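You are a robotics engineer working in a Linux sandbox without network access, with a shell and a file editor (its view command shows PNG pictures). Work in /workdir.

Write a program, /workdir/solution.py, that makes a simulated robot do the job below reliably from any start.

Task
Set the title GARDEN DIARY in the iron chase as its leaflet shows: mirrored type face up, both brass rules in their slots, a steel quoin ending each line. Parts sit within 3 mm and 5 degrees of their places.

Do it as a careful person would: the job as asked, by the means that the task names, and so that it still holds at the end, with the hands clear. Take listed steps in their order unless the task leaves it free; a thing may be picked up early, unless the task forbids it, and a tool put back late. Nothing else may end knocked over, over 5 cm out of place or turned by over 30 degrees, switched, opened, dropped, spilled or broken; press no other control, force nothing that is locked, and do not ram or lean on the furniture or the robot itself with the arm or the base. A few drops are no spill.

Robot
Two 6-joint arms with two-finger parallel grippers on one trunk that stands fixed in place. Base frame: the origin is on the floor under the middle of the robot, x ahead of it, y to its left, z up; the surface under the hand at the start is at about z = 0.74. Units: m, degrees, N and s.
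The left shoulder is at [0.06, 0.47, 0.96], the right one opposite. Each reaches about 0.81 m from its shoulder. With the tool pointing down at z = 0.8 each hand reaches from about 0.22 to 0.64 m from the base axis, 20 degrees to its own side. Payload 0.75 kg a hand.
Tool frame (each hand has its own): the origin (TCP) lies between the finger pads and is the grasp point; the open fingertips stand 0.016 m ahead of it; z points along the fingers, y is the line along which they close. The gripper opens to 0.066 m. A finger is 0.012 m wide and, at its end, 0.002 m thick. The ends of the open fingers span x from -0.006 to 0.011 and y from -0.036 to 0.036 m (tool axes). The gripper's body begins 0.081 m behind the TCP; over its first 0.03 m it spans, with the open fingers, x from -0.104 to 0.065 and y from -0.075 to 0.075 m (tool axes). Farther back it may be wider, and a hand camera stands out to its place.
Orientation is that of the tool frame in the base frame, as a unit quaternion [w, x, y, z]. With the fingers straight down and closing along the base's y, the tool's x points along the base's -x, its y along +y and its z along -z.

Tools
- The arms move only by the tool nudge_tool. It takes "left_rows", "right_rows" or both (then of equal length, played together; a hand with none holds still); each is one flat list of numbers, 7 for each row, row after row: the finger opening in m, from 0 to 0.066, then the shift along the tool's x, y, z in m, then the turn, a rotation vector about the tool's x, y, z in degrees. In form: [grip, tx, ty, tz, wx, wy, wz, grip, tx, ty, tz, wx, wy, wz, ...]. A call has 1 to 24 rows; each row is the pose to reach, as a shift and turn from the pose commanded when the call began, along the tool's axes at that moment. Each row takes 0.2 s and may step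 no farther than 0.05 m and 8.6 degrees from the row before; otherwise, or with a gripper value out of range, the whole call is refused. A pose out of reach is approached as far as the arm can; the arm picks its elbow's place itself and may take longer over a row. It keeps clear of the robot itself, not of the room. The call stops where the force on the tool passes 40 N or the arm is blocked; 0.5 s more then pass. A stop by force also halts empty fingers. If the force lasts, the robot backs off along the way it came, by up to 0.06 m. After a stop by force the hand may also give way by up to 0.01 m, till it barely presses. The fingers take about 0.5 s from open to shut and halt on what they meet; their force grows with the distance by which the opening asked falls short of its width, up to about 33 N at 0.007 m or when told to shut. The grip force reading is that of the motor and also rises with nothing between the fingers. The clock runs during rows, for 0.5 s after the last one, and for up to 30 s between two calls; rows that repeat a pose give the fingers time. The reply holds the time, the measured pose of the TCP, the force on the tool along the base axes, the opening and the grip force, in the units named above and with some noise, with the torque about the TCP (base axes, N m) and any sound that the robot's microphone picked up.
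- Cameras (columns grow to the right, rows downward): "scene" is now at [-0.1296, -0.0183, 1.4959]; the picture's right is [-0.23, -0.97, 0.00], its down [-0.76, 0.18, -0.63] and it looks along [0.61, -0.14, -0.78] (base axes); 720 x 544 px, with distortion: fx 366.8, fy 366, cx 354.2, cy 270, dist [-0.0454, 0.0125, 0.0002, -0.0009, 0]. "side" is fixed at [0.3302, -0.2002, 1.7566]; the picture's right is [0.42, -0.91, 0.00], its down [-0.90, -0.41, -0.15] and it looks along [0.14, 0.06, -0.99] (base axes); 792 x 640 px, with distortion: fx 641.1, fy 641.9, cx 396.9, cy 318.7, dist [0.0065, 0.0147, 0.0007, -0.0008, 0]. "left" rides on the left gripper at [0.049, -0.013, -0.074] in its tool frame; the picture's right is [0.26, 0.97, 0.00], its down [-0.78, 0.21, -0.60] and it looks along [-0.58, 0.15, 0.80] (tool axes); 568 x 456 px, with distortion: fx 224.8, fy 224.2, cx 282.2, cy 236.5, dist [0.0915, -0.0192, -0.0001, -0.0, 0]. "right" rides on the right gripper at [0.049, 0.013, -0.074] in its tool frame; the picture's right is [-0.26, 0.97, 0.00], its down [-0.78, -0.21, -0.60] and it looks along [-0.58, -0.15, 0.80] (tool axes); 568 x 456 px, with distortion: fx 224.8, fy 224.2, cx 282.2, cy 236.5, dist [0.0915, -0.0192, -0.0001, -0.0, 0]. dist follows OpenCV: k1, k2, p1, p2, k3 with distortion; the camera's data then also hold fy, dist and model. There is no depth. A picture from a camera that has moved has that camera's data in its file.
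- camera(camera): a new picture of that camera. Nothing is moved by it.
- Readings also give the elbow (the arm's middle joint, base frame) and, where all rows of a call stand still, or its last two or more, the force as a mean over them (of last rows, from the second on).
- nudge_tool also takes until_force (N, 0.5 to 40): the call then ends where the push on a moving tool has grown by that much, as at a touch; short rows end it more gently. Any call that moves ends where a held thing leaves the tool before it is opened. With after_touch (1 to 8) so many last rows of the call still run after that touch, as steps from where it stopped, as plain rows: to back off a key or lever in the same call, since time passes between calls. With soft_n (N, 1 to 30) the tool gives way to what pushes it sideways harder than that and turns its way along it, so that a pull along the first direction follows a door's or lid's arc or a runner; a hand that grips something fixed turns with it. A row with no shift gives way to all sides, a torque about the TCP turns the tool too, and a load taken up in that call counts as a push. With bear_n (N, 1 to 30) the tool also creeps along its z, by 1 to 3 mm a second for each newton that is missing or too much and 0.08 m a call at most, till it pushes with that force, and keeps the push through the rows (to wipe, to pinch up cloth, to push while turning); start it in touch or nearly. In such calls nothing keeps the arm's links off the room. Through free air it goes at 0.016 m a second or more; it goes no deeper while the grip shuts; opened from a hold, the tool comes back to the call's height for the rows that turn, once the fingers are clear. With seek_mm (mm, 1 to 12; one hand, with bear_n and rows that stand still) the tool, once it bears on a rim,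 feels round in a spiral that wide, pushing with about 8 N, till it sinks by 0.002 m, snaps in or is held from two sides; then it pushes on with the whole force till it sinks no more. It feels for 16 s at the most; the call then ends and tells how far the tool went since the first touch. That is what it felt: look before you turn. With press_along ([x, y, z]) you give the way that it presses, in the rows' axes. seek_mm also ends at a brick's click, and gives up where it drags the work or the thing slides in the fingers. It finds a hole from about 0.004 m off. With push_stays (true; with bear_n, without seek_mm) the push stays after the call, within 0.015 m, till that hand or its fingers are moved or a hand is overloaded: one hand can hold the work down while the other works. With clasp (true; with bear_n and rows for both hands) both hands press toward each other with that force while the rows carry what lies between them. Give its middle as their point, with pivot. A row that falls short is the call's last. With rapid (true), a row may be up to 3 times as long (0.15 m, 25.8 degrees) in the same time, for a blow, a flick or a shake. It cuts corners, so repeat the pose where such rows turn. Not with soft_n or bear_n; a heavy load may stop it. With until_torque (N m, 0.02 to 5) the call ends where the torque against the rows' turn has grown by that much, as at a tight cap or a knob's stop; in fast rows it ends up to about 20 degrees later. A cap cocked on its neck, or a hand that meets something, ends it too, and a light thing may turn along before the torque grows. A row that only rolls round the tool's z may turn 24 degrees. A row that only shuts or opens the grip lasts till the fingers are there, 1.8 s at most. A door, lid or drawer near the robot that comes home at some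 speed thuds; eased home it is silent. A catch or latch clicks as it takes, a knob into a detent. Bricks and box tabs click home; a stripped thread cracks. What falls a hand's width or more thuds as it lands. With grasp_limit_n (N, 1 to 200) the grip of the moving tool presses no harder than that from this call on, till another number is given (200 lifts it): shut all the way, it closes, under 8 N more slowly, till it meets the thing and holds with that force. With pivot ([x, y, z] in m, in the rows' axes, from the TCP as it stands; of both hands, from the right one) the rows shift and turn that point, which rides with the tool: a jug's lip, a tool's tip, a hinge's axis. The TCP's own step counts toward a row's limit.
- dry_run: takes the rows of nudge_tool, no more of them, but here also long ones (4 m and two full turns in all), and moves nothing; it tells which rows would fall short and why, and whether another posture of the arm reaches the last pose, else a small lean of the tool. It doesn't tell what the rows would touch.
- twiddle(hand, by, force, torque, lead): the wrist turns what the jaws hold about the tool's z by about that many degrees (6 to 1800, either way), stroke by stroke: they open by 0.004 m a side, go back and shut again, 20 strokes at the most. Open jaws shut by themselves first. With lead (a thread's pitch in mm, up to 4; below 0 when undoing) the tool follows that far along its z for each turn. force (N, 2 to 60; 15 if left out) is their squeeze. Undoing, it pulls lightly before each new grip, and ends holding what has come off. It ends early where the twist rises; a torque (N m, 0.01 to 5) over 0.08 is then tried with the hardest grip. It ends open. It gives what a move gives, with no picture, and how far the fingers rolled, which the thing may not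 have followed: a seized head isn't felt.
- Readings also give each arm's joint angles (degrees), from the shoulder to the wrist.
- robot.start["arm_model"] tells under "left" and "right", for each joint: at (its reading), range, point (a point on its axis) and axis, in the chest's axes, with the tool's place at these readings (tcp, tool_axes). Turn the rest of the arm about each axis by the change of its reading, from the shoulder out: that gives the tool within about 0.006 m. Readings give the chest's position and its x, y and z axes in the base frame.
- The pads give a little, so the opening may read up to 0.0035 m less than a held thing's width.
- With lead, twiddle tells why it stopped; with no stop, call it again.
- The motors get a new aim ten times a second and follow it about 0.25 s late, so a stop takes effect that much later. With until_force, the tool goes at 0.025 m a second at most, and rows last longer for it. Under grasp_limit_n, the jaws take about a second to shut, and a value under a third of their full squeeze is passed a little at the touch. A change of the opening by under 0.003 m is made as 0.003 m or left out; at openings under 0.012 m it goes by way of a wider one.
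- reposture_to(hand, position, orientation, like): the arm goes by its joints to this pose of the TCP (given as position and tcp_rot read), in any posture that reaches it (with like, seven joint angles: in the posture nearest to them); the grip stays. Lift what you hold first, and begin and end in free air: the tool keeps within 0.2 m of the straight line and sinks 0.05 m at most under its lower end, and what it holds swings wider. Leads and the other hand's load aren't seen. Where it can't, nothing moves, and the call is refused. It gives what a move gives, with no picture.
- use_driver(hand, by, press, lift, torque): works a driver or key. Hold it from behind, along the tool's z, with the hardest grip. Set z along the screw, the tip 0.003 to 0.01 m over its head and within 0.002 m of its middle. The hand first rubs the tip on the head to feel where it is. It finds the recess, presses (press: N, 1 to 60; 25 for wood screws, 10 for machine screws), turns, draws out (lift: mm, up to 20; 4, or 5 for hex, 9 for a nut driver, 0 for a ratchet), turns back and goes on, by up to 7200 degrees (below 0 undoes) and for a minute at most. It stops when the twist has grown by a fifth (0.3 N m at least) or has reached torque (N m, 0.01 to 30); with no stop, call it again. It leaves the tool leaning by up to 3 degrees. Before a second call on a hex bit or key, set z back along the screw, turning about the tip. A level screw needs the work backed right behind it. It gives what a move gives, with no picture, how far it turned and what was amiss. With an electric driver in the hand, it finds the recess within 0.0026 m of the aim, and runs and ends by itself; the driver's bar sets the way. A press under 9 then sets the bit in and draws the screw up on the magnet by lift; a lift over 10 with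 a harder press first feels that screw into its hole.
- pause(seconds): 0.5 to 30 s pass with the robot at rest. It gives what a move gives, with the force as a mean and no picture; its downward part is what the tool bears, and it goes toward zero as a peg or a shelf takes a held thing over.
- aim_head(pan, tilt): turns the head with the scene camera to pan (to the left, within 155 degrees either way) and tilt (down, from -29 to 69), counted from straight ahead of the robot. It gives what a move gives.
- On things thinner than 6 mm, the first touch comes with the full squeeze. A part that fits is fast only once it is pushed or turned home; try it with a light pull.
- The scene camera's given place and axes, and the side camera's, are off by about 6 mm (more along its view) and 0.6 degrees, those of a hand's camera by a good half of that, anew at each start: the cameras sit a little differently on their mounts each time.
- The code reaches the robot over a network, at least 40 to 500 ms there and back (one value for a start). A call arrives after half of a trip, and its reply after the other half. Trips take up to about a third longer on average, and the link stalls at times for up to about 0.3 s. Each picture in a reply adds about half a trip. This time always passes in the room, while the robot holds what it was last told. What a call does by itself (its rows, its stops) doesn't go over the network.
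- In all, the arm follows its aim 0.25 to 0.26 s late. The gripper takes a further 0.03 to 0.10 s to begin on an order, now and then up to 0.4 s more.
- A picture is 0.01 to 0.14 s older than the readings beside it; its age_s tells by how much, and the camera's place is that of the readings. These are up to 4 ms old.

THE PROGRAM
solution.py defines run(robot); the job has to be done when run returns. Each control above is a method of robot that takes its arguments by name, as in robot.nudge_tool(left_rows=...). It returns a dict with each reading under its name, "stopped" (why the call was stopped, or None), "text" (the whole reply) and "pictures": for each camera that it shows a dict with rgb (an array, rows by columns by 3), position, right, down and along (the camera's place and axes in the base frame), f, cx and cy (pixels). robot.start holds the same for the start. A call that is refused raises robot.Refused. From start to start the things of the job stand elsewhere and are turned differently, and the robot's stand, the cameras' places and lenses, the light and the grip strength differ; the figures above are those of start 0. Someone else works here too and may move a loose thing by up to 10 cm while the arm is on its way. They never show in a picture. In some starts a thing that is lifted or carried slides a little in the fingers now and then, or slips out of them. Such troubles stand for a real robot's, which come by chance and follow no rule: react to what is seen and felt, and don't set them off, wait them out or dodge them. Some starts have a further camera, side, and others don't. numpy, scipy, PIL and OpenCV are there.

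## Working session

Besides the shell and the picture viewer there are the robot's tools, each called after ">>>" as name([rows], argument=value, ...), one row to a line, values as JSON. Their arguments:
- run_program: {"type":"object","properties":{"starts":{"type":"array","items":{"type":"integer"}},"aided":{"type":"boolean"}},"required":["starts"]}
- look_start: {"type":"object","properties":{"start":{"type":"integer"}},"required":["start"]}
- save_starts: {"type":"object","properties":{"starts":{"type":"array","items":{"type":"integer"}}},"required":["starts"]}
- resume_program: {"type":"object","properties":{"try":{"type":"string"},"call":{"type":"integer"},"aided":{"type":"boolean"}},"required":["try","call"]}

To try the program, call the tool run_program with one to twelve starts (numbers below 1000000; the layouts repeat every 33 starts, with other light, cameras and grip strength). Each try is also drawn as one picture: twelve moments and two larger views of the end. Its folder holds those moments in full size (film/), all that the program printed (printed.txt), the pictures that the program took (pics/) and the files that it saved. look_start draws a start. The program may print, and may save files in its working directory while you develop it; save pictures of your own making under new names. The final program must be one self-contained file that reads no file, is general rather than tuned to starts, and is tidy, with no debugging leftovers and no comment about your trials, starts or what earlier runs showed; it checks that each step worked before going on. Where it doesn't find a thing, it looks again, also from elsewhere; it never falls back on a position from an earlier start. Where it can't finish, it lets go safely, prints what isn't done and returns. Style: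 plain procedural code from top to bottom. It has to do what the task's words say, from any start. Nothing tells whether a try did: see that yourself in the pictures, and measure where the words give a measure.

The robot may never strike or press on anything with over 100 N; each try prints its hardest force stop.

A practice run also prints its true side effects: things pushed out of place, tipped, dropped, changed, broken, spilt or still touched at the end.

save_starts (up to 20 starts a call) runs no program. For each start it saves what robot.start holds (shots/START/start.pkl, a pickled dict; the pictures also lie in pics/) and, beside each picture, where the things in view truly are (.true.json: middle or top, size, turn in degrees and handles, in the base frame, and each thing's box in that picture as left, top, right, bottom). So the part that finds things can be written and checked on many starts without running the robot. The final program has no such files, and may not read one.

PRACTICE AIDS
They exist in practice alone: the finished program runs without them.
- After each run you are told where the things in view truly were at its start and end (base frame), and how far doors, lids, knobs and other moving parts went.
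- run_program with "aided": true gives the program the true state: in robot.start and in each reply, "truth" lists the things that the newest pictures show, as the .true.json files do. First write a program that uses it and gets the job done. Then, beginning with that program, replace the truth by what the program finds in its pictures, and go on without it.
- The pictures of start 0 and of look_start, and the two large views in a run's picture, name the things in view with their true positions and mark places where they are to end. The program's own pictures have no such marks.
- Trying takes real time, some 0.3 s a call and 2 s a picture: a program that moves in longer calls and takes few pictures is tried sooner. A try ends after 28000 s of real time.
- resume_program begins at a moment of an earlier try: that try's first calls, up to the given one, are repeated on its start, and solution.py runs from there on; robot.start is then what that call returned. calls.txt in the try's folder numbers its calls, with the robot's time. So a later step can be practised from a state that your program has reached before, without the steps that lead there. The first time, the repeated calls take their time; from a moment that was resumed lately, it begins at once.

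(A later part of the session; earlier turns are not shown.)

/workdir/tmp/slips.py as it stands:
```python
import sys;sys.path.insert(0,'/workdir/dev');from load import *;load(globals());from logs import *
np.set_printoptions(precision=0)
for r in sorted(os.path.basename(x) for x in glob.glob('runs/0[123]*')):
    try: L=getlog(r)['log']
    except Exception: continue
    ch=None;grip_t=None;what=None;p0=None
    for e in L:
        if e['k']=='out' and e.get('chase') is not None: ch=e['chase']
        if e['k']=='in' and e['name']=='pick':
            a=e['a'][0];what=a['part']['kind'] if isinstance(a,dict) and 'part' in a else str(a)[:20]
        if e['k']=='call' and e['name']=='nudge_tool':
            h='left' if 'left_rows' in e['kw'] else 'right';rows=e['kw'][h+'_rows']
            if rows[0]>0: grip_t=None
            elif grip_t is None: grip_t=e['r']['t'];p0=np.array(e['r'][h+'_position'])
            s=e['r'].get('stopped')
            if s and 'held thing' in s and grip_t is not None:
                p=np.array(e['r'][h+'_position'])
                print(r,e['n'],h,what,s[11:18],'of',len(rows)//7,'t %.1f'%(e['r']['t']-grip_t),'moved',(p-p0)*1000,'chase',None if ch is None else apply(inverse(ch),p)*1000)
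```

>>> run_program(starts=[436,437,438,439,440,441,442,443,444,445,446,447])

```text
start 436: the program ran to its end; ended at 1117 s after 525 calls; force stops 0; side effects: none; picture: runs/050_start436/film.png
truly, at the start (base frame, m): iron chase middle [0.489, -0.098, 0.748], turned -96.0 degrees; letter g type middle [0.522, 0.148, 0.756], turned -104.0 degrees; letter a type middle [0.456, -0.285, 0.756], turned -112.0 degrees; letter r type middle [0.58, 0.083, 0.756], turned -106.0 degrees; letter d type middle [0.505, -0.356, 0.756], turned -101.0 degrees; letter e type middle [0.464, 0.212, 0.756], turned -96.0 degrees; letter n type middle [0.375, -0.318, 0.756], turned -108.0 degrees; leaf ornament middle [0.36, -0.369, 0.756], turned -113.0 degrees; letter d type middle [0.446, 0.106, 0.756], turned -100.0 degrees; letter i type middle [0.521, -0.304, 0.756], turned -102.0 degrees; letter a type middle [0.531, 0.201, 0.756], turned -98.0 degrees; letter r type middle [0.425, -0.389, 0.756], turned -108.0 degrees; letter y type middle [0.455, 0.159, 0.756], turned -100.0 degrees; leaf ornament middle [0.44, -0.337, 0.756], turned -108.0 degrees; brass rule middle [0.432, -0.443, 0.756], turned -16.0 degrees; steel quoin middle [0.513, 0.094, 0.755], turned -104.0 degrees
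truly, at the end (base frame, m): iron chase middle [0.352, -0.109, 0.748], turned -100.0 degrees; letter g type middle [0.366, -0.183, 0.758], turned -100.0 degrees; letter a type middle [0.371, -0.157, 0.758], turned -100.0 degrees; letter r type middle [0.327, -0.096, 0.758], turned -100.0 degrees; letter d type middle [0.379, -0.113, 0.758], turned -100.0 degrees; letter e type middle [0.383, -0.092, 0.758], turned -100.0 degrees; letter n type middle [0.387, -0.068, 0.758], turned -100.0 degrees; leaf ornament middle [0.312, -0.176, 0.758], turned -100.0 degrees; letter d type middle [0.315, -0.157, 0.758], turned -100.0 degrees; letter i type middle [0.319, -0.139, 0.758], turned -100.0 degrees; letter a type middle [0.322, -0.119, 0.758], turned -100.0 degrees; letter r type middle [0.375, -0.134, 0.758], turned -100.0 degrees; letter y type middle [0.331, -0.072, 0.758], turned -100.0 degrees; leaf ornament middle [0.334, -0.053, 0.758], turned -100.0 degrees; brass rule middle [0.413, -0.12, 0.758], turned -101.0 degrees; steel quoin middle [0.338, -0.034, 0.757], turned -100.0 degrees
All parts are set.

start 437: the program ran to its end; ended at 1047 s after 472 calls; force stops 0; side effects: none; picture: runs/050_start437/film.png
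truly, at the start (base frame, m): iron chase middle [0.399, -0.153, 0.748], turned -179.0 degrees; letter g type middle [0.445, 0.104, 0.756], turned -96.0 degrees; letter a type middle [0.393, -0.381, 0.756], turned -71.0 degrees; letter r type middle [0.512, 0.049, 0.756], turned -98.0 degrees; letter d type middle [0.477, -0.402, 0.756], turned -60.0 degrees; letter e type middle [0.379, 0.16, 0.756], turned -88.0 degrees; letter n type middle [0.353, -0.458, 0.756], turned -66.0 degrees; leaf ornament middle [0.376, -0.507, 0.756], turned -72.0 degrees; letter d type middle [0.376, 0.052, 0.756], turned -92.0 degrees; letter i type middle [0.455, -0.352, 0.756], turned -61.0 degrees; letter a type middle [0.447, 0.158, 0.756], turned -90.0 degrees; letter r type middle [0.438, -0.479, 0.756], turned -67.0 degrees; letter y type middle [0.377, 0.106, 0.756], turned -91.0 degrees; leaf ornament middle [0.415, -0.43, 0.756], turned -67.0 degrees; brass rule middle [0.479, -0.515, 0.756], turned 25.0 degrees; steel quoin middle [0.444, 0.05, 0.755], turned -96.0 degrees
truly, at the end (base frame, m): iron chase middle [0.399, -0.153, 0.748], turned -179.0 degrees; letter g type middle [0.329, -0.181, 0.758], turned -179.0 degrees; letter a type middle [0.355, -0.181, 0.758], turned -179.0 degrees; letter r type middle [0.407, -0.126, 0.758], turned -179.0 degrees; letter d type middle [0.401, -0.18, 0.758], turned -179.0 degrees; letter e type middle [0.421, -0.18, 0.758], turned -179.0 degrees; letter n type middle [0.446, -0.18, 0.758], turned -179.0 degrees; leaf ornament middle [0.325, -0.126, 0.758], turned -179.0 degrees; letter d type middle [0.345, -0.126, 0.758], turned -179.0 degrees; letter i type middle [0.363, -0.126, 0.758], turned -179.0 degrees; letter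 a type middle [0.383, -0.126, 0.758], turned -179.0 degrees; letter r type middle [0.379, -0.18, 0.758], turned -179.0 degrees; letter y type middle [0.428, -0.125, 0.758], turned -179.0 degrees; leaf ornament middle [0.45, -0.125, 0.758], turned -179.0 degrees; brass rule middle [0.4, -0.216, 0.758], turned 1.0 degrees; steel quoin middle [0.47, -0.125, 0.757], turned -179.0 degrees
All parts are set.

start 438: the program ran to its end; ended at 1022 s after 472 calls; force stops 0; side effects: none; picture: runs/050_start438/film.png
truly, at the start (base frame, m): iron chase middle [0.482, -0.147, 0.748], turned -95.0 degrees; letter g type middle [0.477, 0.11, 0.756], turned -97.0 degrees; letter a type middle [0.456, -0.345, 0.756], turned -112.0 degrees; letter r type middle [0.543, 0.054, 0.756], turned -99.0 degrees; letter d type middle [0.506, -0.416, 0.756], turned -101.0 degrees; letter e type middle [0.411, 0.167, 0.756], turned -88.0 degrees; letter n type middle [0.376, -0.378, 0.756], turned -108.0 degrees; leaf ornament middle [0.36, -0.429, 0.756], turned -113.0 degrees; letter d type middle [0.407, 0.059, 0.756], turned -92.0 degrees; letter i type middle [0.521, -0.364, 0.756], turned -102.0 degrees; letter a type middle [0.479, 0.164, 0.756], turned -90.0 degrees; letter r type middle [0.426, -0.449, 0.756], turned -108.0 degrees; letter y type middle [0.409, 0.113, 0.756], turned -92.0 degrees; leaf ornament middle [0.441, -0.397, 0.756], turned -108.0 degrees; brass rule middle [0.432, -0.503, 0.756], turned -16.0 degrees; steel quoin middle [0.475, 0.056, 0.755], turned -96.0 degrees
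truly, at the end (base frame, m): iron chase middle [0.437, -0.174, 0.748], turned -99.0 degrees; letter g type middle [0.454, -0.248, 0.758], turned -99.0 degrees; letter a type middle [0.457, -0.222, 0.758], turned -99.0 degrees; letter r type middle [0.411, -0.162, 0.758], turned -99.0 degrees; letter d type middle [0.464, -0.177, 0.758], turned -99.0 degrees; letter e type middle [0.467, -0.157, 0.758], turned -99.0 degrees; letter n type middle [0.471, -0.133, 0.758], turned -99.0 degrees; leaf ornament middle [0.399, -0.243, 0.758], turned -99.0 degrees; letter d type middle [0.402, -0.223, 0.758], turned -99.0 degrees; letter i type middle [0.404, -0.205, 0.758], turned -99.0 degrees; letter a type middle [0.407, -0.185, 0.758], turned -99.0 degrees; letter r type middle [0.461, -0.198, 0.758], turned -99.0 degrees; letter y type middle [0.415, -0.138, 0.758], turned -99.0 degrees; leaf ornament middle [0.418, -0.119, 0.758], turned -99.0 degrees; brass rule middle [0.498, -0.184, 0.758], turned -99.0 degrees; steel quoin middle [0.42, -0.1, 0.757], turned -99.0 degrees
All parts are set.

start 439: the program ran to its end; ended at 977 s after 469 calls; force stops 0; side effects: none; picture: runs/050_start439/film.png
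truly, at the start (base frame, m): iron chase middle [0.529, -0.101, 0.748], turned -82.0 degrees; letter g type middle [0.574, 0.155, 0.756], turned -96.0 degrees; letter a type middle [0.467, -0.285, 0.756], turned -109.0 degrees; letter r type middle [0.64, 0.1, 0.756], turned -98.0 degrees; letter d type middle [0.521, -0.353, 0.756], turned -97.0 degrees; letter e type middle [0.507, 0.211, 0.756], turned -88.0 degrees; letter n type middle [0.388, -0.322, 0.756], turned -104.0 degrees; leaf ornament middle [0.376, -0.375, 0.756], turned -110.0 degrees; letter d type middle [0.505, 0.103, 0.756], turned -92.0 degrees; letter i type middle [0.533, -0.3, 0.756], turned -99.0 degrees; letter a type middle [0.575, 0.209, 0.756], turned -90.0 degrees; letter r type middle [0.442, -0.39, 0.756], turned -105.0 degrees; letter y type middle [0.506, 0.157, 0.756], turned -91.0 degrees; leaf ornament middle [0.454, -0.338, 0.756], turned -105.0 degrees; brass rule middle [0.452, -0.444, 0.756], turned -13.0 degrees; steel quoin middle [0.572, 0.101, 0.755], turned -96.0 degrees
truly, at the end (base frame, m): iron chase middle [0.368, -0.113, 0.748], turned -86.0 degrees; letter g type middle [0.401, -0.18, 0.758], turned -86.0 degrees; letter a type middle [0.399, -0.154, 0.758], turned -86.0 degrees; letter r type middle [0.34, -0.106, 0.758], turned -86.0 degrees; letter d type middle [0.395, -0.109, 0.758], turned -86.0 degrees; letter e type middle [0.394, -0.088, 0.758], turned -86.0 degrees; letter n type middle [0.392, -0.064, 0.758], turned -85.0 degrees; leaf ornament middle [0.347, -0.188, 0.758], turned -86.0 degrees; letter d type middle [0.345, -0.168, 0.758], turned -86.0 degrees; letter i type middle [0.344, -0.15, 0.758], turned -86.0 degrees; letter a type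 middle [0.342, -0.13, 0.758], turned -86.0 degrees; letter r type middle [0.397, -0.131, 0.758], turned -86.0 degrees; letter y type middle [0.339, -0.082, 0.758], turned -86.0 degrees; leaf ornament middle [0.337, -0.063, 0.758], turned -86.0 degrees; brass rule middle [0.431, -0.107, 0.758], turned -86.0 degrees; steel quoin middle [0.336, -0.044, 0.757], turned -86.0 degrees
All parts are set.

start 440: the program ran to its end; ended at 1342 s after 592 calls; force stops 0; side effects: none; picture: runs/050_start440/film.png
truly, at the start (base frame, m): iron chase middle [0.386, -0.103, 0.748], turned -169.0 degrees; letter g type middle [0.509, 0.141, 0.756], turned -97.0 degrees; letter a type middle [0.457, -0.291, 0.756], turned -85.0 degrees; letter r type middle [0.575, 0.085, 0.756], turned -99.0 degrees; letter d type middle [0.534, -0.332, 0.756], turned -74.0 degrees; letter e type middle [0.443, 0.198, 0.756], turned -88.0 degrees; letter n type middle [0.4, -0.357, 0.756], turned -81.0 degrees; leaf ornament middle [0.41, -0.41, 0.756], turned -86.0 degrees; letter d type middle [0.439, 0.09, 0.756], turned -92.0 degrees; letter i type middle [0.524, -0.279, 0.756], turned -75.0 degrees; letter a type middle [0.511, 0.195, 0.756], turned -90.0 degrees; letter r type middle [0.477, -0.398, 0.756], turned -81.0 degrees; letter y type middle [0.441, 0.144, 0.756], turned -92.0 degrees; leaf ornament middle [0.467, -0.344, 0.756], turned -81.0 degrees; brass rule middle [0.507, -0.443, 0.756], turned 10.0 degrees; steel quoin middle [0.507, 0.088, 0.755], turned -96.0 degrees
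truly, at the end (base frame, m): iron chase middle [0.386, -0.102, 0.748], turned -169.0 degrees; letter g type middle [0.323, -0.142, 0.758], turned -169.0 degrees; letter a type middle [0.348, -0.137, 0.758], turned -169.0 degrees; letter r type middle [0.39, -0.074, 0.758], turned -169.0 degrees; letter d type middle [0.393, -0.129, 0.758], turned -169.0 degrees; letter e type middle [0.413, -0.125, 0.758], turned -169.0 degrees; letter n type middle [0.437, -0.12, 0.758], turned -169.0 degrees; leaf ornament middle [0.309, -0.089, 0.758], turned -169.0 degrees; letter d type middle [0.329, -0.085, 0.758], turned -169.0 degrees; letter i type middle [0.346, -0.082, 0.758], turned -169.0 degrees; letter a type middle [0.366, -0.079, 0.758], turned -169.0 degrees; letter r type middle [0.371, -0.133, 0.758], turned -169.0 degrees; letter y type middle [0.413, -0.069, 0.758], turned -169.0 degrees; leaf ornament middle [0.432, -0.066, 0.758], turned -169.0 degrees; brass rule middle [0.398, -0.164, 0.758], turned 11.0 degrees; steel quoin middle [0.451, -0.063, 0.757], turned -169.0 degrees
All parts are set.

start 441: the program ran to its end; ended at 1504 s after 664 calls; force stops 0; side effects: none; picture: runs/050_start441/film.png
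truly, at the start (base frame, m): iron chase middle [0.579, -0.147, 0.748], turned 160.0 degrees; letter g type middle [0.516, 0.113, 0.756], turned -109.0 degrees; letter a type middle [0.534, -0.342, 0.756], turned -101.0 degrees; letter r type middle [0.569, 0.045, 0.756], turned -111.0 degrees; letter d type middle [0.597, -0.401, 0.756], turned -89.0 degrees; letter e type middle [0.463, 0.182, 0.756], turned -100.0 degrees; letter n type middle [0.462, -0.39, 0.756], turned -96.0 degrees; leaf ornament middle [0.457, -0.444, 0.756], turned -101.0 degrees; letter d type middle [0.437, 0.077, 0.756], turned -104.0 degrees; letter i type middle [0.602, -0.347, 0.756], turned -90.0 degrees; letter a type middle [0.529, 0.166, 0.756], turned -102.0 degrees; letter r type middle [0.525, -0.449, 0.756], turned -96.0 degrees; letter y type middle [0.45, 0.13, 0.756], turned -104.0 degrees; leaf ornament middle [0.53, -0.395, 0.756], turned -96.0 degrees; brass rule middle [0.543, -0.501, 0.756], turned -5.0 degrees; steel quoin middle [0.503, 0.061, 0.755], turned -108.0 degrees
truly, at the end (base frame, m): iron chase middle [0.43, -0.175, 0.748], turned 156.0 degrees; letter g type middle [0.355, -0.172, 0.758], turned 156.0 degrees; letter a type middle [0.379, -0.183, 0.758], turned 156.0 degrees; letter r type middle [0.449, -0.153, 0.758], turned 156.0 degrees; letter d type middle [0.42, -0.201, 0.758], turned 156.0 degrees; letter e type middle [0.439, -0.209, 0.758], turned 156.0 degrees; letter n type middle [0.462, -0.219, 0.758], turned 156.0 degrees; leaf ornament middle [0.373, -0.121, 0.758], turned 156.0 degrees; letter d type middle [0.392, -0.129, 0.758], turned 156.0 degrees; letter i type middle [0.408, -0.136, 0.758], turned 156.0 degrees; letter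 a type middle [0.427, -0.144, 0.758], turned 156.0 degrees; letter r type middle [0.401, -0.192, 0.758], turned 156.0 degrees; letter y type middle [0.47, -0.163, 0.758], turned 156.0 degrees; leaf ornament middle [0.488, -0.171, 0.758], turned 156.0 degrees; brass rule middle [0.405, -0.233, 0.758], turned 156.0 degrees; steel quoin middle [0.506, -0.179, 0.757], turned 156.0 degrees
All parts are set.

start 442: the program ran to its end; ended at 1098 s after 480 calls; force stops 0; side effects: none; picture: runs/050_start442/film.png
truly, at the start (base frame, m): iron chase middle [0.588, -0.143, 0.748], turned 92.0 degrees; letter g type middle [0.458, 0.07, 0.756], turned -95.0 degrees; letter a type middle [0.405, -0.352, 0.756], turned -77.0 degrees; letter r type middle [0.526, 0.015, 0.756], turned -97.0 degrees; letter d type middle [0.487, -0.381, 0.756], turned -65.0 degrees; letter e type middle [0.391, 0.125, 0.756], turned -87.0 degrees; letter n type middle [0.359, -0.425, 0.756], turned -72.0 degrees; leaf ornament middle [0.376, -0.476, 0.756], turned -78.0 degrees; letter d type middle [0.39, 0.017, 0.756], turned -91.0 degrees; letter i type middle [0.47, -0.33, 0.756], turned -67.0 degrees; letter a type middle [0.459, 0.124, 0.756], turned -89.0 degrees; letter r type middle [0.441, -0.454, 0.756], turned -73.0 degrees; letter y type middle [0.39, 0.071, 0.756], turned -91.0 degrees; leaf ornament middle [0.423, -0.403, 0.756], turned -73.0 degrees; brass rule middle [0.478, -0.494, 0.756], turned 19.0 degrees; steel quoin middle [0.458, 0.016, 0.755], turned -95.0 degrees
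truly, at the end (base frame, m): iron chase middle [0.383, -0.138, 0.748], turned 87.0 degrees; letter g type middle [0.36, -0.067, 0.758], turned 87.0 degrees; letter a type middle [0.358, -0.093, 0.758], turned 87.0 degrees; letter r type middle [0.41, -0.148, 0.758], turned 87.0 degrees; letter d type middle [0.356, -0.138, 0.758], turned 87.0 degrees; letter e type middle [0.355, -0.159, 0.758], turned 87.0 degrees; letter n type middle [0.354, -0.184, 0.758], turned 88.0 degrees; leaf ornament middle [0.414, -0.066, 0.758], turned 87.0 degrees; letter d type middle [0.413, -0.086, 0.758], turned 87.0 degrees; letter i type middle [0.412, -0.104, 0.758], turned 87.0 degrees; letter a type middle [0.411, -0.124, 0.758], turned 87.0 degrees; letter r type middle [0.357, -0.117, 0.758], turned 87.0 degrees; letter y type middle [0.409, -0.171, 0.758], turned 87.0 degrees; leaf ornament middle [0.408, -0.191, 0.758], turned 87.0 degrees; brass rule middle [0.321, -0.135, 0.758], turned -93.0 degrees; steel quoin middle [0.407, -0.21, 0.757], turned 87.0 degrees
All parts are set.

start 443: the program ran to its end; ended at 1156 s after 534 calls; force stops 0; side effects: none; picture: runs/050_start443/film.png
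truly, at the start (base frame, m): iron chase middle [0.533, -0.137, 0.748], turned -177.0 degrees; letter g type middle [0.515, 0.102, 0.756], turned -99.0 degrees; letter a type middle [0.521, -0.358, 0.756], turned -113.0 degrees; letter r type middle [0.579, 0.042, 0.756], turned -102.0 degrees; letter d type middle [0.569, -0.43, 0.756], turned -102.0 degrees; letter e type middle [0.452, 0.161, 0.756], turned -91.0 degrees; letter n type middle [0.44, -0.39, 0.756], turned -109.0 degrees; leaf ornament middle [0.423, -0.441, 0.756], turned -114.0 degrees; letter d type middle [0.443, 0.054, 0.756], turned -95.0 degrees; letter i type middle [0.586, -0.379, 0.756], turned -103.0 degrees; letter a type middle [0.52, 0.156, 0.756], turned -93.0 degrees; letter r type middle [0.488, -0.461, 0.756], turned -109.0 degrees; letter y type middle [0.448, 0.107, 0.756], turned -95.0 degrees; leaf ornament middle [0.504, -0.41, 0.756], turned -109.0 degrees; brass rule middle [0.494, -0.516, 0.756], turned -17.0 degrees; steel quoin middle [0.511, 0.048, 0.755], turned -99.0 degrees
truly, at the end (base frame, m): iron chase middle [0.441, -0.185, 0.748], turned -179.0 degrees; letter g type middle [0.372, -0.213, 0.758], turned -179.0 degrees; letter a type middle [0.398, -0.212, 0.758], turned -179.0 degrees; letter r type middle [0.449, -0.157, 0.758], turned -179.0 degrees; letter d type middle [0.443, -0.212, 0.758], turned -179.0 degrees; letter e type middle [0.464, -0.211, 0.758], turned -179.0 degrees; letter n type middle [0.489, -0.211, 0.758], turned -179.0 degrees; leaf ornament middle [0.367, -0.159, 0.758], turned -179.0 degrees; letter d type middle [0.387, -0.158, 0.758], turned -179.0 degrees; letter i type middle [0.405, -0.158, 0.758], turned -179.0 degrees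; letter a type middle [0.425, -0.158, 0.758], turned -179.0 degrees; letter r type middle [0.421, -0.212, 0.758], turned -179.0 degrees; letter y type middle [0.472, -0.156, 0.758], turned -178.0 degrees; leaf ornament middle [0.491, -0.156, 0.758], turned -178.0 degrees; brass rule middle [0.442, -0.247, 0.758], turned -179.0 degrees; steel quoin middle [0.511, -0.156, 0.757], turned -179.0 degrees
All parts are set.

start 444: the program ran to its end; ended at 1186 s after 506 calls; force stops 0; side effects: none; picture: runs/050_start444/film.png
truly, at the start (base frame, m): iron chase middle [0.514, -0.145, 0.748], turned -92.0 degrees; letter g type middle [0.527, 0.102, 0.756], turned -89.0 degrees; letter a type middle [0.473, -0.331, 0.756], turned -100.0 degrees; letter r type middle [0.601, 0.055, 0.756], turned -91.0 degrees; letter d type middle [0.537, -0.39, 0.756], turned -89.0 degrees; letter e type middle [0.454, 0.148, 0.756], turned -80.0 degrees; letter n type middle [0.401, -0.38, 0.756], turned -95.0 degrees; leaf ornament middle [0.397, -0.434, 0.756], turned -101.0 degrees; letter d type middle [0.466, 0.041, 0.756], turned -84.0 degrees; letter i type middle [0.541, -0.336, 0.756], turned -90.0 degrees; letter a type middle [0.522, 0.155, 0.756], turned -82.0 degrees; letter r type middle [0.465, -0.439, 0.756], turned -96.0 degrees; letter y type middle [0.46, 0.094, 0.756], turned -84.0 degrees; leaf ornament middle [0.469, -0.385, 0.756], turned -96.0 degrees; brass rule middle [0.483, -0.49, 0.756], turned -4.0 degrees; steel quoin middle [0.533, 0.048, 0.755], turned -88.0 degrees
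truly, at the end (base frame, m): iron chase middle [0.425, -0.179, 0.748], turned -96.0 degrees; letter g type middle [0.445, -0.251, 0.758], turned -96.0 degrees; letter a type middle [0.447, -0.225, 0.758], turned -96.0 degrees; letter r type middle [0.399, -0.167, 0.758], turned -96.0 degrees; letter d type middle [0.452, -0.18, 0.758], turned -96.0 degrees; letter e type middle [0.454, -0.16, 0.758], turned -96.0 degrees; letter n type middle [0.457, -0.135, 0.758], turned -96.0 degrees; leaf ornament middle [0.39, -0.249, 0.758], turned -96.0 degrees; letter d type middle [0.392, -0.229, 0.758], turned -96.0 degrees; letter i type middle [0.394, -0.211, 0.758], turned -96.0 degrees; letter a type middle [0.396, -0.191, 0.758], turned -96.0 degrees; letter r type middle [0.45, -0.202, 0.758], turned -96.0 degrees; letter y type middle [0.401, -0.144, 0.758], turned -96.0 degrees; leaf ornament middle [0.403, -0.125, 0.758], turned -96.0 degrees; brass rule middle [0.487, -0.185, 0.758], turned -96.0 degrees; steel quoin middle [0.405, -0.105, 0.757], turned -96.0 degrees
All parts are set.

start 445: the program ran to its end; ended at 1217 s after 513 calls; force stops 0; side effects: none; picture: runs/050_start445/film.png
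truly, at the start (base frame, m): iron chase middle [0.457, -0.159, 0.748], turned -165.0 degrees; letter g type middle [0.477, 0.116, 0.756], turned -94.0 degrees; letter a type middle [0.461, -0.326, 0.756], turned -96.0 degrees; letter r type middle [0.546, 0.063, 0.756], turned -96.0 degrees; letter d type middle [0.529, -0.381, 0.756], turned -85.0 degrees; letter e type middle [0.408, 0.169, 0.756], turned -85.0 degrees; letter n type middle [0.393, -0.38, 0.756], turned -91.0 degrees; leaf ornament middle [0.393, -0.434, 0.756], turned -97.0 degrees; letter d type middle [0.41, 0.061, 0.756], turned -89.0 degrees; letter i type middle [0.529, -0.327, 0.756], turned -86.0 degrees; letter a type middle [0.476, 0.17, 0.756], turned -88.0 degrees; letter r type middle [0.461, -0.434, 0.756], turned -92.0 degrees; letter y type middle [0.409, 0.115, 0.756], turned -89.0 degrees; leaf ornament middle [0.461, -0.38, 0.756], turned -92.0 degrees; brass rule middle [0.482, -0.485, 0.756], turned 0.0 degrees; steel quoin middle [0.478, 0.062, 0.755], turned -93.0 degrees
truly, at the end (base frame, m): iron chase middle [0.457, -0.159, 0.748], turned -165.0 degrees; letter g type middle [0.396, -0.204, 0.758], turned -165.0 degrees; letter a type middle [0.421, -0.197, 0.758], turned -165.0 degrees; letter r type middle [0.458, -0.131, 0.758], turned -165.0 degrees; letter d type middle [0.465, -0.185, 0.758], turned -165.0 degrees; letter e type middle [0.485, -0.18, 0.758], turned -165.0 degrees; letter n type middle [0.509, -0.173, 0.758], turned -165.0 degrees; leaf ornament middle [0.378, -0.152, 0.758], turned -165.0 degrees; letter d type middle [0.398, -0.147, 0.758], turned -165.0 degrees; letter i type middle [0.415, -0.142, 0.758], turned -165.0 degrees; letter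 a type middle [0.435, -0.137, 0.758], turned -165.0 degrees; letter r type middle [0.444, -0.191, 0.758], turned -165.0 degrees; letter y type middle [0.48, -0.125, 0.758], turned -164.0 degrees; leaf ornament middle [0.499, -0.12, 0.758], turned -165.0 degrees; brass rule middle [0.472, -0.22, 0.758], turned -165.0 degrees; steel quoin middle [0.518, -0.114, 0.757], turned -165.0 degrees
All parts are set.

start 446: the program ran to its end; ended at 1042 s after 491 calls; force stops 0; side effects: none; picture: runs/050_start446/film.png
truly, at the start (base frame, m): iron chase middle [0.466, -0.163, 0.748], turned -91.0 degrees; letter g type middle [0.522, 0.107, 0.756], turned -90.0 degrees; letter a type middle [0.408, -0.366, 0.756], turned -77.0 degrees; letter r type middle [0.594, 0.059, 0.756], turned -92.0 degrees; letter d type middle [0.49, -0.395, 0.756], turned -66.0 degrees; letter e type middle [0.45, 0.155, 0.756], turned -82.0 degrees; letter n type middle [0.361, -0.439, 0.756], turned -72.0 degrees; leaf ornament middle [0.379, -0.49, 0.756], turned -78.0 degrees; letter d type middle [0.459, 0.048, 0.756], turned -86.0 degrees; letter i type middle [0.472, -0.344, 0.756], turned -67.0 degrees; letter a type middle [0.518, 0.161, 0.756], turned -84.0 degrees; letter r type middle [0.443, -0.468, 0.756], turned -73.0 degrees; letter y type middle [0.454, 0.101, 0.756], turned -85.0 degrees; leaf ornament middle [0.426, -0.417, 0.756], turned -73.0 degrees; brass rule middle [0.48, -0.508, 0.756], turned 19.0 degrees; steel quoin middle [0.527, 0.053, 0.755], turned -89.0 degrees
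truly, at the end (base frame, m): iron chase middle [0.466, -0.163, 0.748], turned -91.0 degrees; letter g type middle [0.492, -0.233, 0.758], turned -91.0 degrees; letter a type middle [0.492, -0.207, 0.758], turned -91.0 degrees; letter r type middle [0.439, -0.153, 0.758], turned -91.0 degrees; letter d type middle [0.494, -0.162, 0.758], turned -91.0 degrees; letter e type middle [0.494, -0.141, 0.758], turned -91.0 degrees; letter n type middle [0.495, -0.116, 0.758], turned -91.0 degrees; leaf ornament middle [0.437, -0.236, 0.758], turned -91.0 degrees; letter d type middle [0.438, -0.215, 0.758], turned -91.0 degrees; letter i type middle [0.438, -0.197, 0.758], turned -91.0 degrees; letter a type middle [0.439, -0.177, 0.758], turned -91.0 degrees; letter r type middle [0.493, -0.183, 0.758], turned -91.0 degrees; letter y type middle [0.44, -0.13, 0.758], turned -91.0 degrees; leaf ornament middle [0.44, -0.11, 0.758], turned -91.0 degrees; brass rule middle [0.529, -0.164, 0.758], turned 89.0 degrees; steel quoin middle [0.441, -0.091, 0.757], turned -91.0 degrees
All parts are set.

start 447: the program ran to its end; ended at 1205 s after 526 calls; force stops 0; side effects: none; picture: runs/050_start447/film.png
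truly, at the start (base frame, m): iron chase middle [0.507, -0.101, 0.748], turned 9.0 degrees; letter g type middle [0.579, 0.118, 0.756], turned -100.0 degrees; letter a type middle [0.445, -0.261, 0.756], turned -93.0 degrees; letter r type middle [0.642, 0.058, 0.756], turned -102.0 degrees; letter d type middle [0.516, -0.311, 0.756], turned -81.0 degrees; letter e type middle [0.517, 0.178, 0.756], turned -91.0 degrees; letter n type middle [0.38, -0.319, 0.756], turned -88.0 degrees; leaf ornament middle [0.383, -0.373, 0.756], turned -93.0 degrees; letter d type middle [0.507, 0.07, 0.756], turned -95.0 degrees; letter i type middle [0.513, -0.258, 0.756], turned -83.0 degrees; letter a type middle [0.584, 0.172, 0.756], turned -94.0 degrees; letter r type middle [0.451, -0.369, 0.756], turned -89.0 degrees; letter y type middle [0.512, 0.124, 0.756], turned -95.0 degrees; leaf ornament middle [0.448, -0.315, 0.756], turned -89.0 degrees; brass rule middle [0.476, -0.418, 0.756], turned 3.0 degrees; steel quoin middle [0.575, 0.064, 0.755], turned -99.0 degrees
truly, at the end (base frame, m): iron chase middle [0.379, -0.126, 0.748], turned 3.0 degrees; letter g type middle [0.447, -0.095, 0.758], turned 3.0 degrees; letter a type middle [0.421, -0.097, 0.758], turned 3.0 degrees; letter r type middle [0.372, -0.154, 0.758], turned 3.0 degrees; letter d type middle [0.376, -0.099, 0.758], turned 3.0 degrees; letter e type middle [0.356, -0.1, 0.758], turned 3.0 degrees; letter n type middle [0.331, -0.102, 0.758], turned 3.0 degrees; leaf ornament middle [0.454, -0.15, 0.758], turned 3.0 degrees; letter d type middle [0.434, -0.151, 0.758], turned 3.0 degrees; letter i type middle [0.416, -0.152, 0.758], turned 3.0 degrees; letter a type middle [0.396, -0.153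, 0.758], turned 3.0 degrees; letter r type middle [0.398, -0.098, 0.758], turned 3.0 degrees; letter y type middle [0.35, -0.155, 0.758], turned 3.0 degrees; leaf ornament middle [0.33, -0.156, 0.758], turned 3.0 degrees; brass rule middle [0.376, -0.064, 0.758], turned -177.0 degrees; steel quoin middle [0.309, -0.157, 0.757], turned 3.0 degrees
All parts are set.
```

```bash
cd /workdir; cat dev/meas.py dev/endp.py; head -c 900 tmp/end047.txt; ls runs/050_start436 runs/050_start436/film; cat dev/slips.py dev/rep.py
```

```text
import sys;sys.path.insert(0,'/workdir/dev');from load import *;load(globals(),'99')
idx=[0,1,10,3,4,5,6,7,8,9,2,11,12,13,16]
P=np.array([places()[i][1][:2,3] for i in idx])*1000;K=np.array([places(False)[i][1][:2,3] for i in idx])*1000
print('kinds',[places()[i][0] for i in idx]);print('even-packed',(K-P)[:,0])
for l in open(sys.argv[1]):
    v=np.array(l.split(),float);c,yaw,p=v[1:3],v[3],v[4:].reshape(-1,2)
    a=min(np.arange(yaw-.5,yaw+.51,.05),key=lambda a:np.var((((p-c)@about('z',a)[:2,:2])-P)[:,1]))
    d=(p-c)@about('z',a)[:2,:2]-P
    print(int(v[0]),'du',' '.join('%4.1f'%x for x in d[:,0]),'| max dv %.1f  max %.1f'%(np.abs(d[:,1]).max(),np.linalg.norm(d,axis=1).max()))
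# endp.py ENDFILE RUNNO : the two slanted end views (rules) of each run, from pics/ only
import sys;sys.path.insert(0,'/workdir/dev');from load import *;load(globals(),'99');import json
ims=[]
for l in open(sys.argv[1]):
    v=np.array(l.split(),float);d='/workdir/runs/%s_start%d/pics/'%(sys.argv[2],v[0]);C=flat(v[1]/1000,v[2]/1000,TABLE,v[3])
    fs=sorted(glob.glob(d+'*_right.json'),key=lambda f:int(os.path.basename(f).split('_')[0]))[-16:];c=[]
    for f in fs:
        j=json.load(open(f));T=camera_pose(j);c.append((T[2,3],f,j,T))
    for _,f,j,T in sorted(sorted(c,key=lambda x:-x[0])[:2],key=lambda x:x[1]):
        im=cv2.imread(f[:-4]+'png');P=project(j,apply(inverse(T)@C,outline(OUTER)+[0,0,0.02]));x0,y0=np.clip(P.min(0)-22,0,None).astype(int);x1,y1=(P.max(0)+22).astype(int)
        k=im[y0:y1,x0:x1];s=min(375/k.shape[1],300/k.shape[0]);k=cv2.resize(k,None,fx=s,fy=s,interpolation=cv2.INTER_CUBIC)[:300,:375]
        o=np.zeros((300,375,3),np.uint8);o[:k.shape[0],:k.shape[1]]=k;cv2.putText(o,'%d %s'%(v[0],os.path.basename(f)[:3]),(5,20),0,.6,(0,255,0),2);ims.append(o)
while len(ims)%12: ims.append(ims[0]*0)
for n in range(0,len(ims),12): cv2.imwrite('/workdir/tmp/a%d.png'%(n//12+1),np.vstack([np.hstack(ims[k:k+4]) for k in range(n,n+12,4)]))
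424 435 -180 99 397 -116 401 -141 463 -184 408 -186 412 -206 415 -229 450 -103 454 -123 456 -141 460 -161 405 -165 467 -206 470 -225 373 -190 473 -244
425 471 -170 6 537 -136 511 -138 465 -198 466 -143 446 -146 421 -148 547 -190 527 -192 509 -194 489 -196 488 -141 442 -201 423 -203 464 -108 404 -205
426 426 -167 15 487 -122 461 -129 425 -195 418 -140 398 -146 374 -153 504 -174 485 -179 468 -184 448 -189 439 -135 403 -201 384 -206 410 -106 365 -212
427 446 -200 92 416 -131 417 -157 473 -207 419 -202 419 -223 420 -248 471 -125 471 -145 472 -163 473 -184 418 -181 474 -230 475 -250 383 -202 476 -270
428 437 -190 16 497 -145 472 -152 437 -219 428 -164 409 -170 386 -177 516 -196 496 -202 479 -207 460 -213 449 -159 414 -225 395 -231 421 -130 377 -236
429 459 -203 -7 532 -184 506 -181 447 -229 461 -175 441 -172 417 -169 529 -239 509 -236 491 -234 471 -232 483 -178 424 -226 404 -223 467 -140 385 runs/050_start436:
calls.txt
film
film.png
pics
printed.txt
solution.py

runs/050_start436/film:
00_0s.png
01_33s.png
02_67s.png
03_159s.png
04_199s.png
05_284s.png
06_358s.png
07_491s.png
08_607s.png
09_834s.png
10_976s.png
11_1117s.png
# slips.py RUN : pictures in mid-job that look like searches (camera 0.2 m from a spot on the table, off the usual hover heights)
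import sys;sys.path.insert(0,'/workdir/dev');from load import *;load(globals(),'99');import json
for d in sorted(x for a in sys.argv[1:] for x in glob.glob('/workdir/runs/%s*'%a)):
    fs=sorted(glob.glob(d+'/pics/*_right.json')+glob.glob(d+'/pics/*_left.json'),key=lambda f:int(os.path.basename(f).split('_')[0]))
    out=[]
    for f in fs[18:-14]:
        T=camera_pose(json.load(open(f)));s=apply(T,[0,-0.55*0.2,0.835*0.2]);b=os.path.basename(f)
        if s[2]>0.745 or T[2,3]>0.935: out.append('%s%s(%.0f,%.0f|%.0f)'%(b.split('_')[0],b.split('_')[1][0],s[0]*100,s[1]*100,s[2]*1000))
    print(os.path.basename(d)[9:],len(fs),' '.join(out))
# rep.py RUN : runs of pictures from nearly the same pose (repeated insertions or picks)
import sys;sys.path.insert(0,'/workdir/dev');from load import *;load(globals(),'99');import json
for d in sorted(x for a in sys.argv[1:] for x in glob.glob('/workdir/runs/%s*'%a)):
    fs=sorted(glob.glob(d+'/pics/*_right.json')+glob.glob(d+'/pics/*_left.json'),key=lambda f:int(os.path.basename(f).split('_')[0]))[18:]
    V=[(int(os.path.basename(f).split('_')[0]),camera_pose(json.load(open(f)))) for f in fs];out=[];run=[V[0][0]]
    for (a,A),(b,B) in zip(V,V[1:]):
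        t=twist(inverse(A)@B)
        if np.linalg.norm(t[:3])<0.009 and np.linalg.norm(t[3:])<0.05 and b-a>3 and b<V[-1][0]-45: run.append(b)
        else:
            if len(run)>1: out.append(run)
            run=[b]
    print(os.path.basename(d)[9:],out)
```

```bash
cd /workdir && export OPENBLAS_NUM_THREADS=1 && cat > tmp/end050.txt <<'E'
436 352 -109 -100 366 -183 371 -157 327 -96 379 -113 383 -92 387 -68 312 -176 315 -157 319 -139 322 -119 375 -134 331 -72 334 -53 413 -120 338 -34
437 399 -153 -179 329 -181 355 -181 407 -126 401 -180 421 -180 446 -180 325 -126 345 -126 363 -126 383 -126 379 -180 428 -125 450 -125 400 -216 470 -125
438 437 -174 -99 454 -248 457 -222 411 -162 464 -177 467 -157 471 -133 399 -243 402 -223 404 -205 407 -185 461 -198 415 -138 418 -119 498 -184 420 -100
439 368 -113 -86 401 -180 399 -154 340 -106 395 -109 394 -88 392 -64 347 -188 345 -168 344 -150 342 -130 397 -131 339 -82 337 -63 431 -107 336 -44
440 386 -102 -169 323 -142 348 -137 390 -74 393 -129 413 -125 437 -120 309 -89 329 -85 346 -82 366 -79 371 -133 413 -69 432 -66 398 -164 451 -63
441 430 -175 156 355 -172 379 -183 449 -153 420 -201 439 -209 462 -219 373 -121 392 -129 408 -136 427 -144 401 -192 470 -163 488 -171 405 -233 506 -179
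442 383 -138 87 360 -67 358 -93 410 -148 356 -138 355 -159 354 -184 414 -66 413 -86 412 -104 411 -124 357 -117 409 -171 408 -191 321 -135 407 -210
443 441 -185 -179 372 -213 398 -212 449 -157 443 -212 464 -211 489 -211 367 -159 387 -158 405 -158 425 -158 421 -212 472 -156 491 -156 442 -247 511 -156
444 425 -179 -96 445 -251 447 -225 399 -167 452 -180 454 -160 457 -135 390 -249 392 -229 394 -211 396 -191 450 -202 401 -144 403 -125 487 -185 405 -105
445 457 -159 -165 396 -204 421 -197 458 -131 465 -185 485 -180 509 -173 378 -152 398 -147 415 -142 435 -137 444 -191 480 -125 499 -120 472 -220 518 -114
446 466 -163 -91 492 -233 492 -207 439 -153 494 -162 494 -141 495 -116 437 -236 438 -215 438 -197 439 -177 493 -183 440 -130 440 -110 529 -164 441 -91
447 379 -126 3 447 -95 421 -97 372 -154 376 -99 356 -100 331 -102 454 -150 434 -151 416 -152 396 -153 398 -98 350 -155 330 -156 376 -64 309 -157
E
python dev/meas.py tmp/end050.txt; python dev/endp.py tmp/end050.txt 050; python dev/slips.py 050; python dev/rep.py 050
```

```text
kinds ['G', 'A', 'R', 'D', 'E', 'N', 'leaf', 'D', 'I', 'A', 'R', 'Y', 'leaf', 'rule', 'quoin']
even-packed [0.36 0.73 1.83 1.45 1.81 2.18 0.37 0.73 1.1  1.47 1.09 2.2  2.57 0.   2.93]
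436 du  0.8  0.7  1.8  1.8  1.3 -0.4 -0.0  1.1  0.9  1.3  1.4 -1.5 -1.1 -0.2 -0.6 | max dv 0.5  max 1.9
437 du  0.8  1.1  1.8  0.9  1.9 -0.5  0.6  0.9  1.2  1.8  1.2  1.9 -0.5 -0.5 -0.6 | max dv 0.6  max 1.9
438 du  1.2  1.4  2.1  1.7  2.4  0.6  0.7  0.8  1.0  1.4  1.1 -1.2 -0.8  0.8 -0.0 | max dv 0.6  max 2.4
439 du -0.1  0.1  1.0  0.8  0.7 -0.8  0.1  0.3  0.5  1.0  1.1 -2.0 -1.4 -1.2 -0.6 | max dv 0.9  max 2.1
440 du -0.2  0.6  1.0  0.8  1.3 -0.6  0.2  0.1  1.1  1.5  1.4 -1.4 -1.0 -0.4 -0.4 | max dv 1.2  max 1.9
441 du  0.5  0.4  1.5  1.4  1.8 -0.7  0.7  0.4  1.2  1.2  0.7 -0.7 -0.8 -0.4 -0.6 | max dv 0.8  max 1.8
442 du  0.4  0.6  1.4  1.4  1.3 -1.1  0.3  0.6  0.8  1.4  0.6 -0.5 -0.9 -0.0 -0.1 | max dv 1.0  max 1.5
443 du  0.1  0.4  1.5  1.2  1.2 -1.3  0.4  0.7  0.9  1.5  1.5 -0.4  0.2  0.2  0.1 | max dv 1.3  max 1.7
444 du  0.1  0.3  0.9  0.9  1.7 -0.9  0.1  0.4  0.5  1.0  1.2 -1.1 -0.6 -0.5 -0.9 | max dv 0.7  max 1.8
445 du  1.2  1.5  1.8  1.7  2.1 -0.3  1.3  1.0  1.6  1.5  1.8  0.1  0.1  1.4  0.0 | max dv 0.7  max 2.1
446 du -0.1  0.2  0.8  1.0  0.9 -1.5  0.6 -0.1  0.2  0.7  0.2 -1.2 -1.5 -0.6 -0.7 | max dv 0.8  max 1.6
447 du  0.0  0.3  1.7  1.1  2.0 -0.5  0.6  0.8  1.1  1.6  1.3  0.7  0.3  0.1 -0.8 | max dv 1.0  max 2.0
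436 108 067r(35,-12|767)
437 104 401r(40,-15|765)
438 106 063r(43,-17|762)
439 104 068r(36,-10|765)
440 119 475r(38,-11|767) 487r(38,-11|766) 503r(38,-11|767)
441 137 067r(42,-17|767) 413r(42,-17|765) 427r(42,-17|766) 443r(42,-17|766) 461r(42,-17|765) 472r(42,-17|765) 487r(42,-17|766) 503r(42,-17|765) 520r(42,-17|764) 532r(42,-17|764) 548r(42,-17|765) 564r(42,-17|765) 580r(42,-17|767)
442 112 053r(58,-15|764) 056r(56,-16|808) 074r(38,-14|764) 197r(38,-14|763) 454r(38,-14|763)
443 112 065r(43,-18|767) 449r(43,-18|763)
444 110 064r(43,-20|762) 126r(43,-19|762)
445 108 165r(27,-0|764) 428r(46,-16|763)
446 105 389r(55,-8|748) 425r(42,-8|747)
447 118 055r(56,-35|787) 057r(50,-35|798) 060r(51,-28|748) 062r(48,-39|748) 065r(51,7|754) 067r(52,-12|753) 085r(38,-13|757) 435r(28,-0|747) 439l(31,-1|760) 441l(31,-1|763) 444l(30,-1|760)
436 [[143, 149]]
437 []
438 []
439 []
440 [[67, 76], [103, 110, 116], [311, 317], [478, 484], [490, 500]]
441 [[417, 424], [430, 440], [475, 484], [490, 500], [535, 545], [551, 561]]
442 [[447, 452]]
443 [[270, 275]]
444 [[452, 459]]
445 []
446 []
447 [[400, 406]]
```

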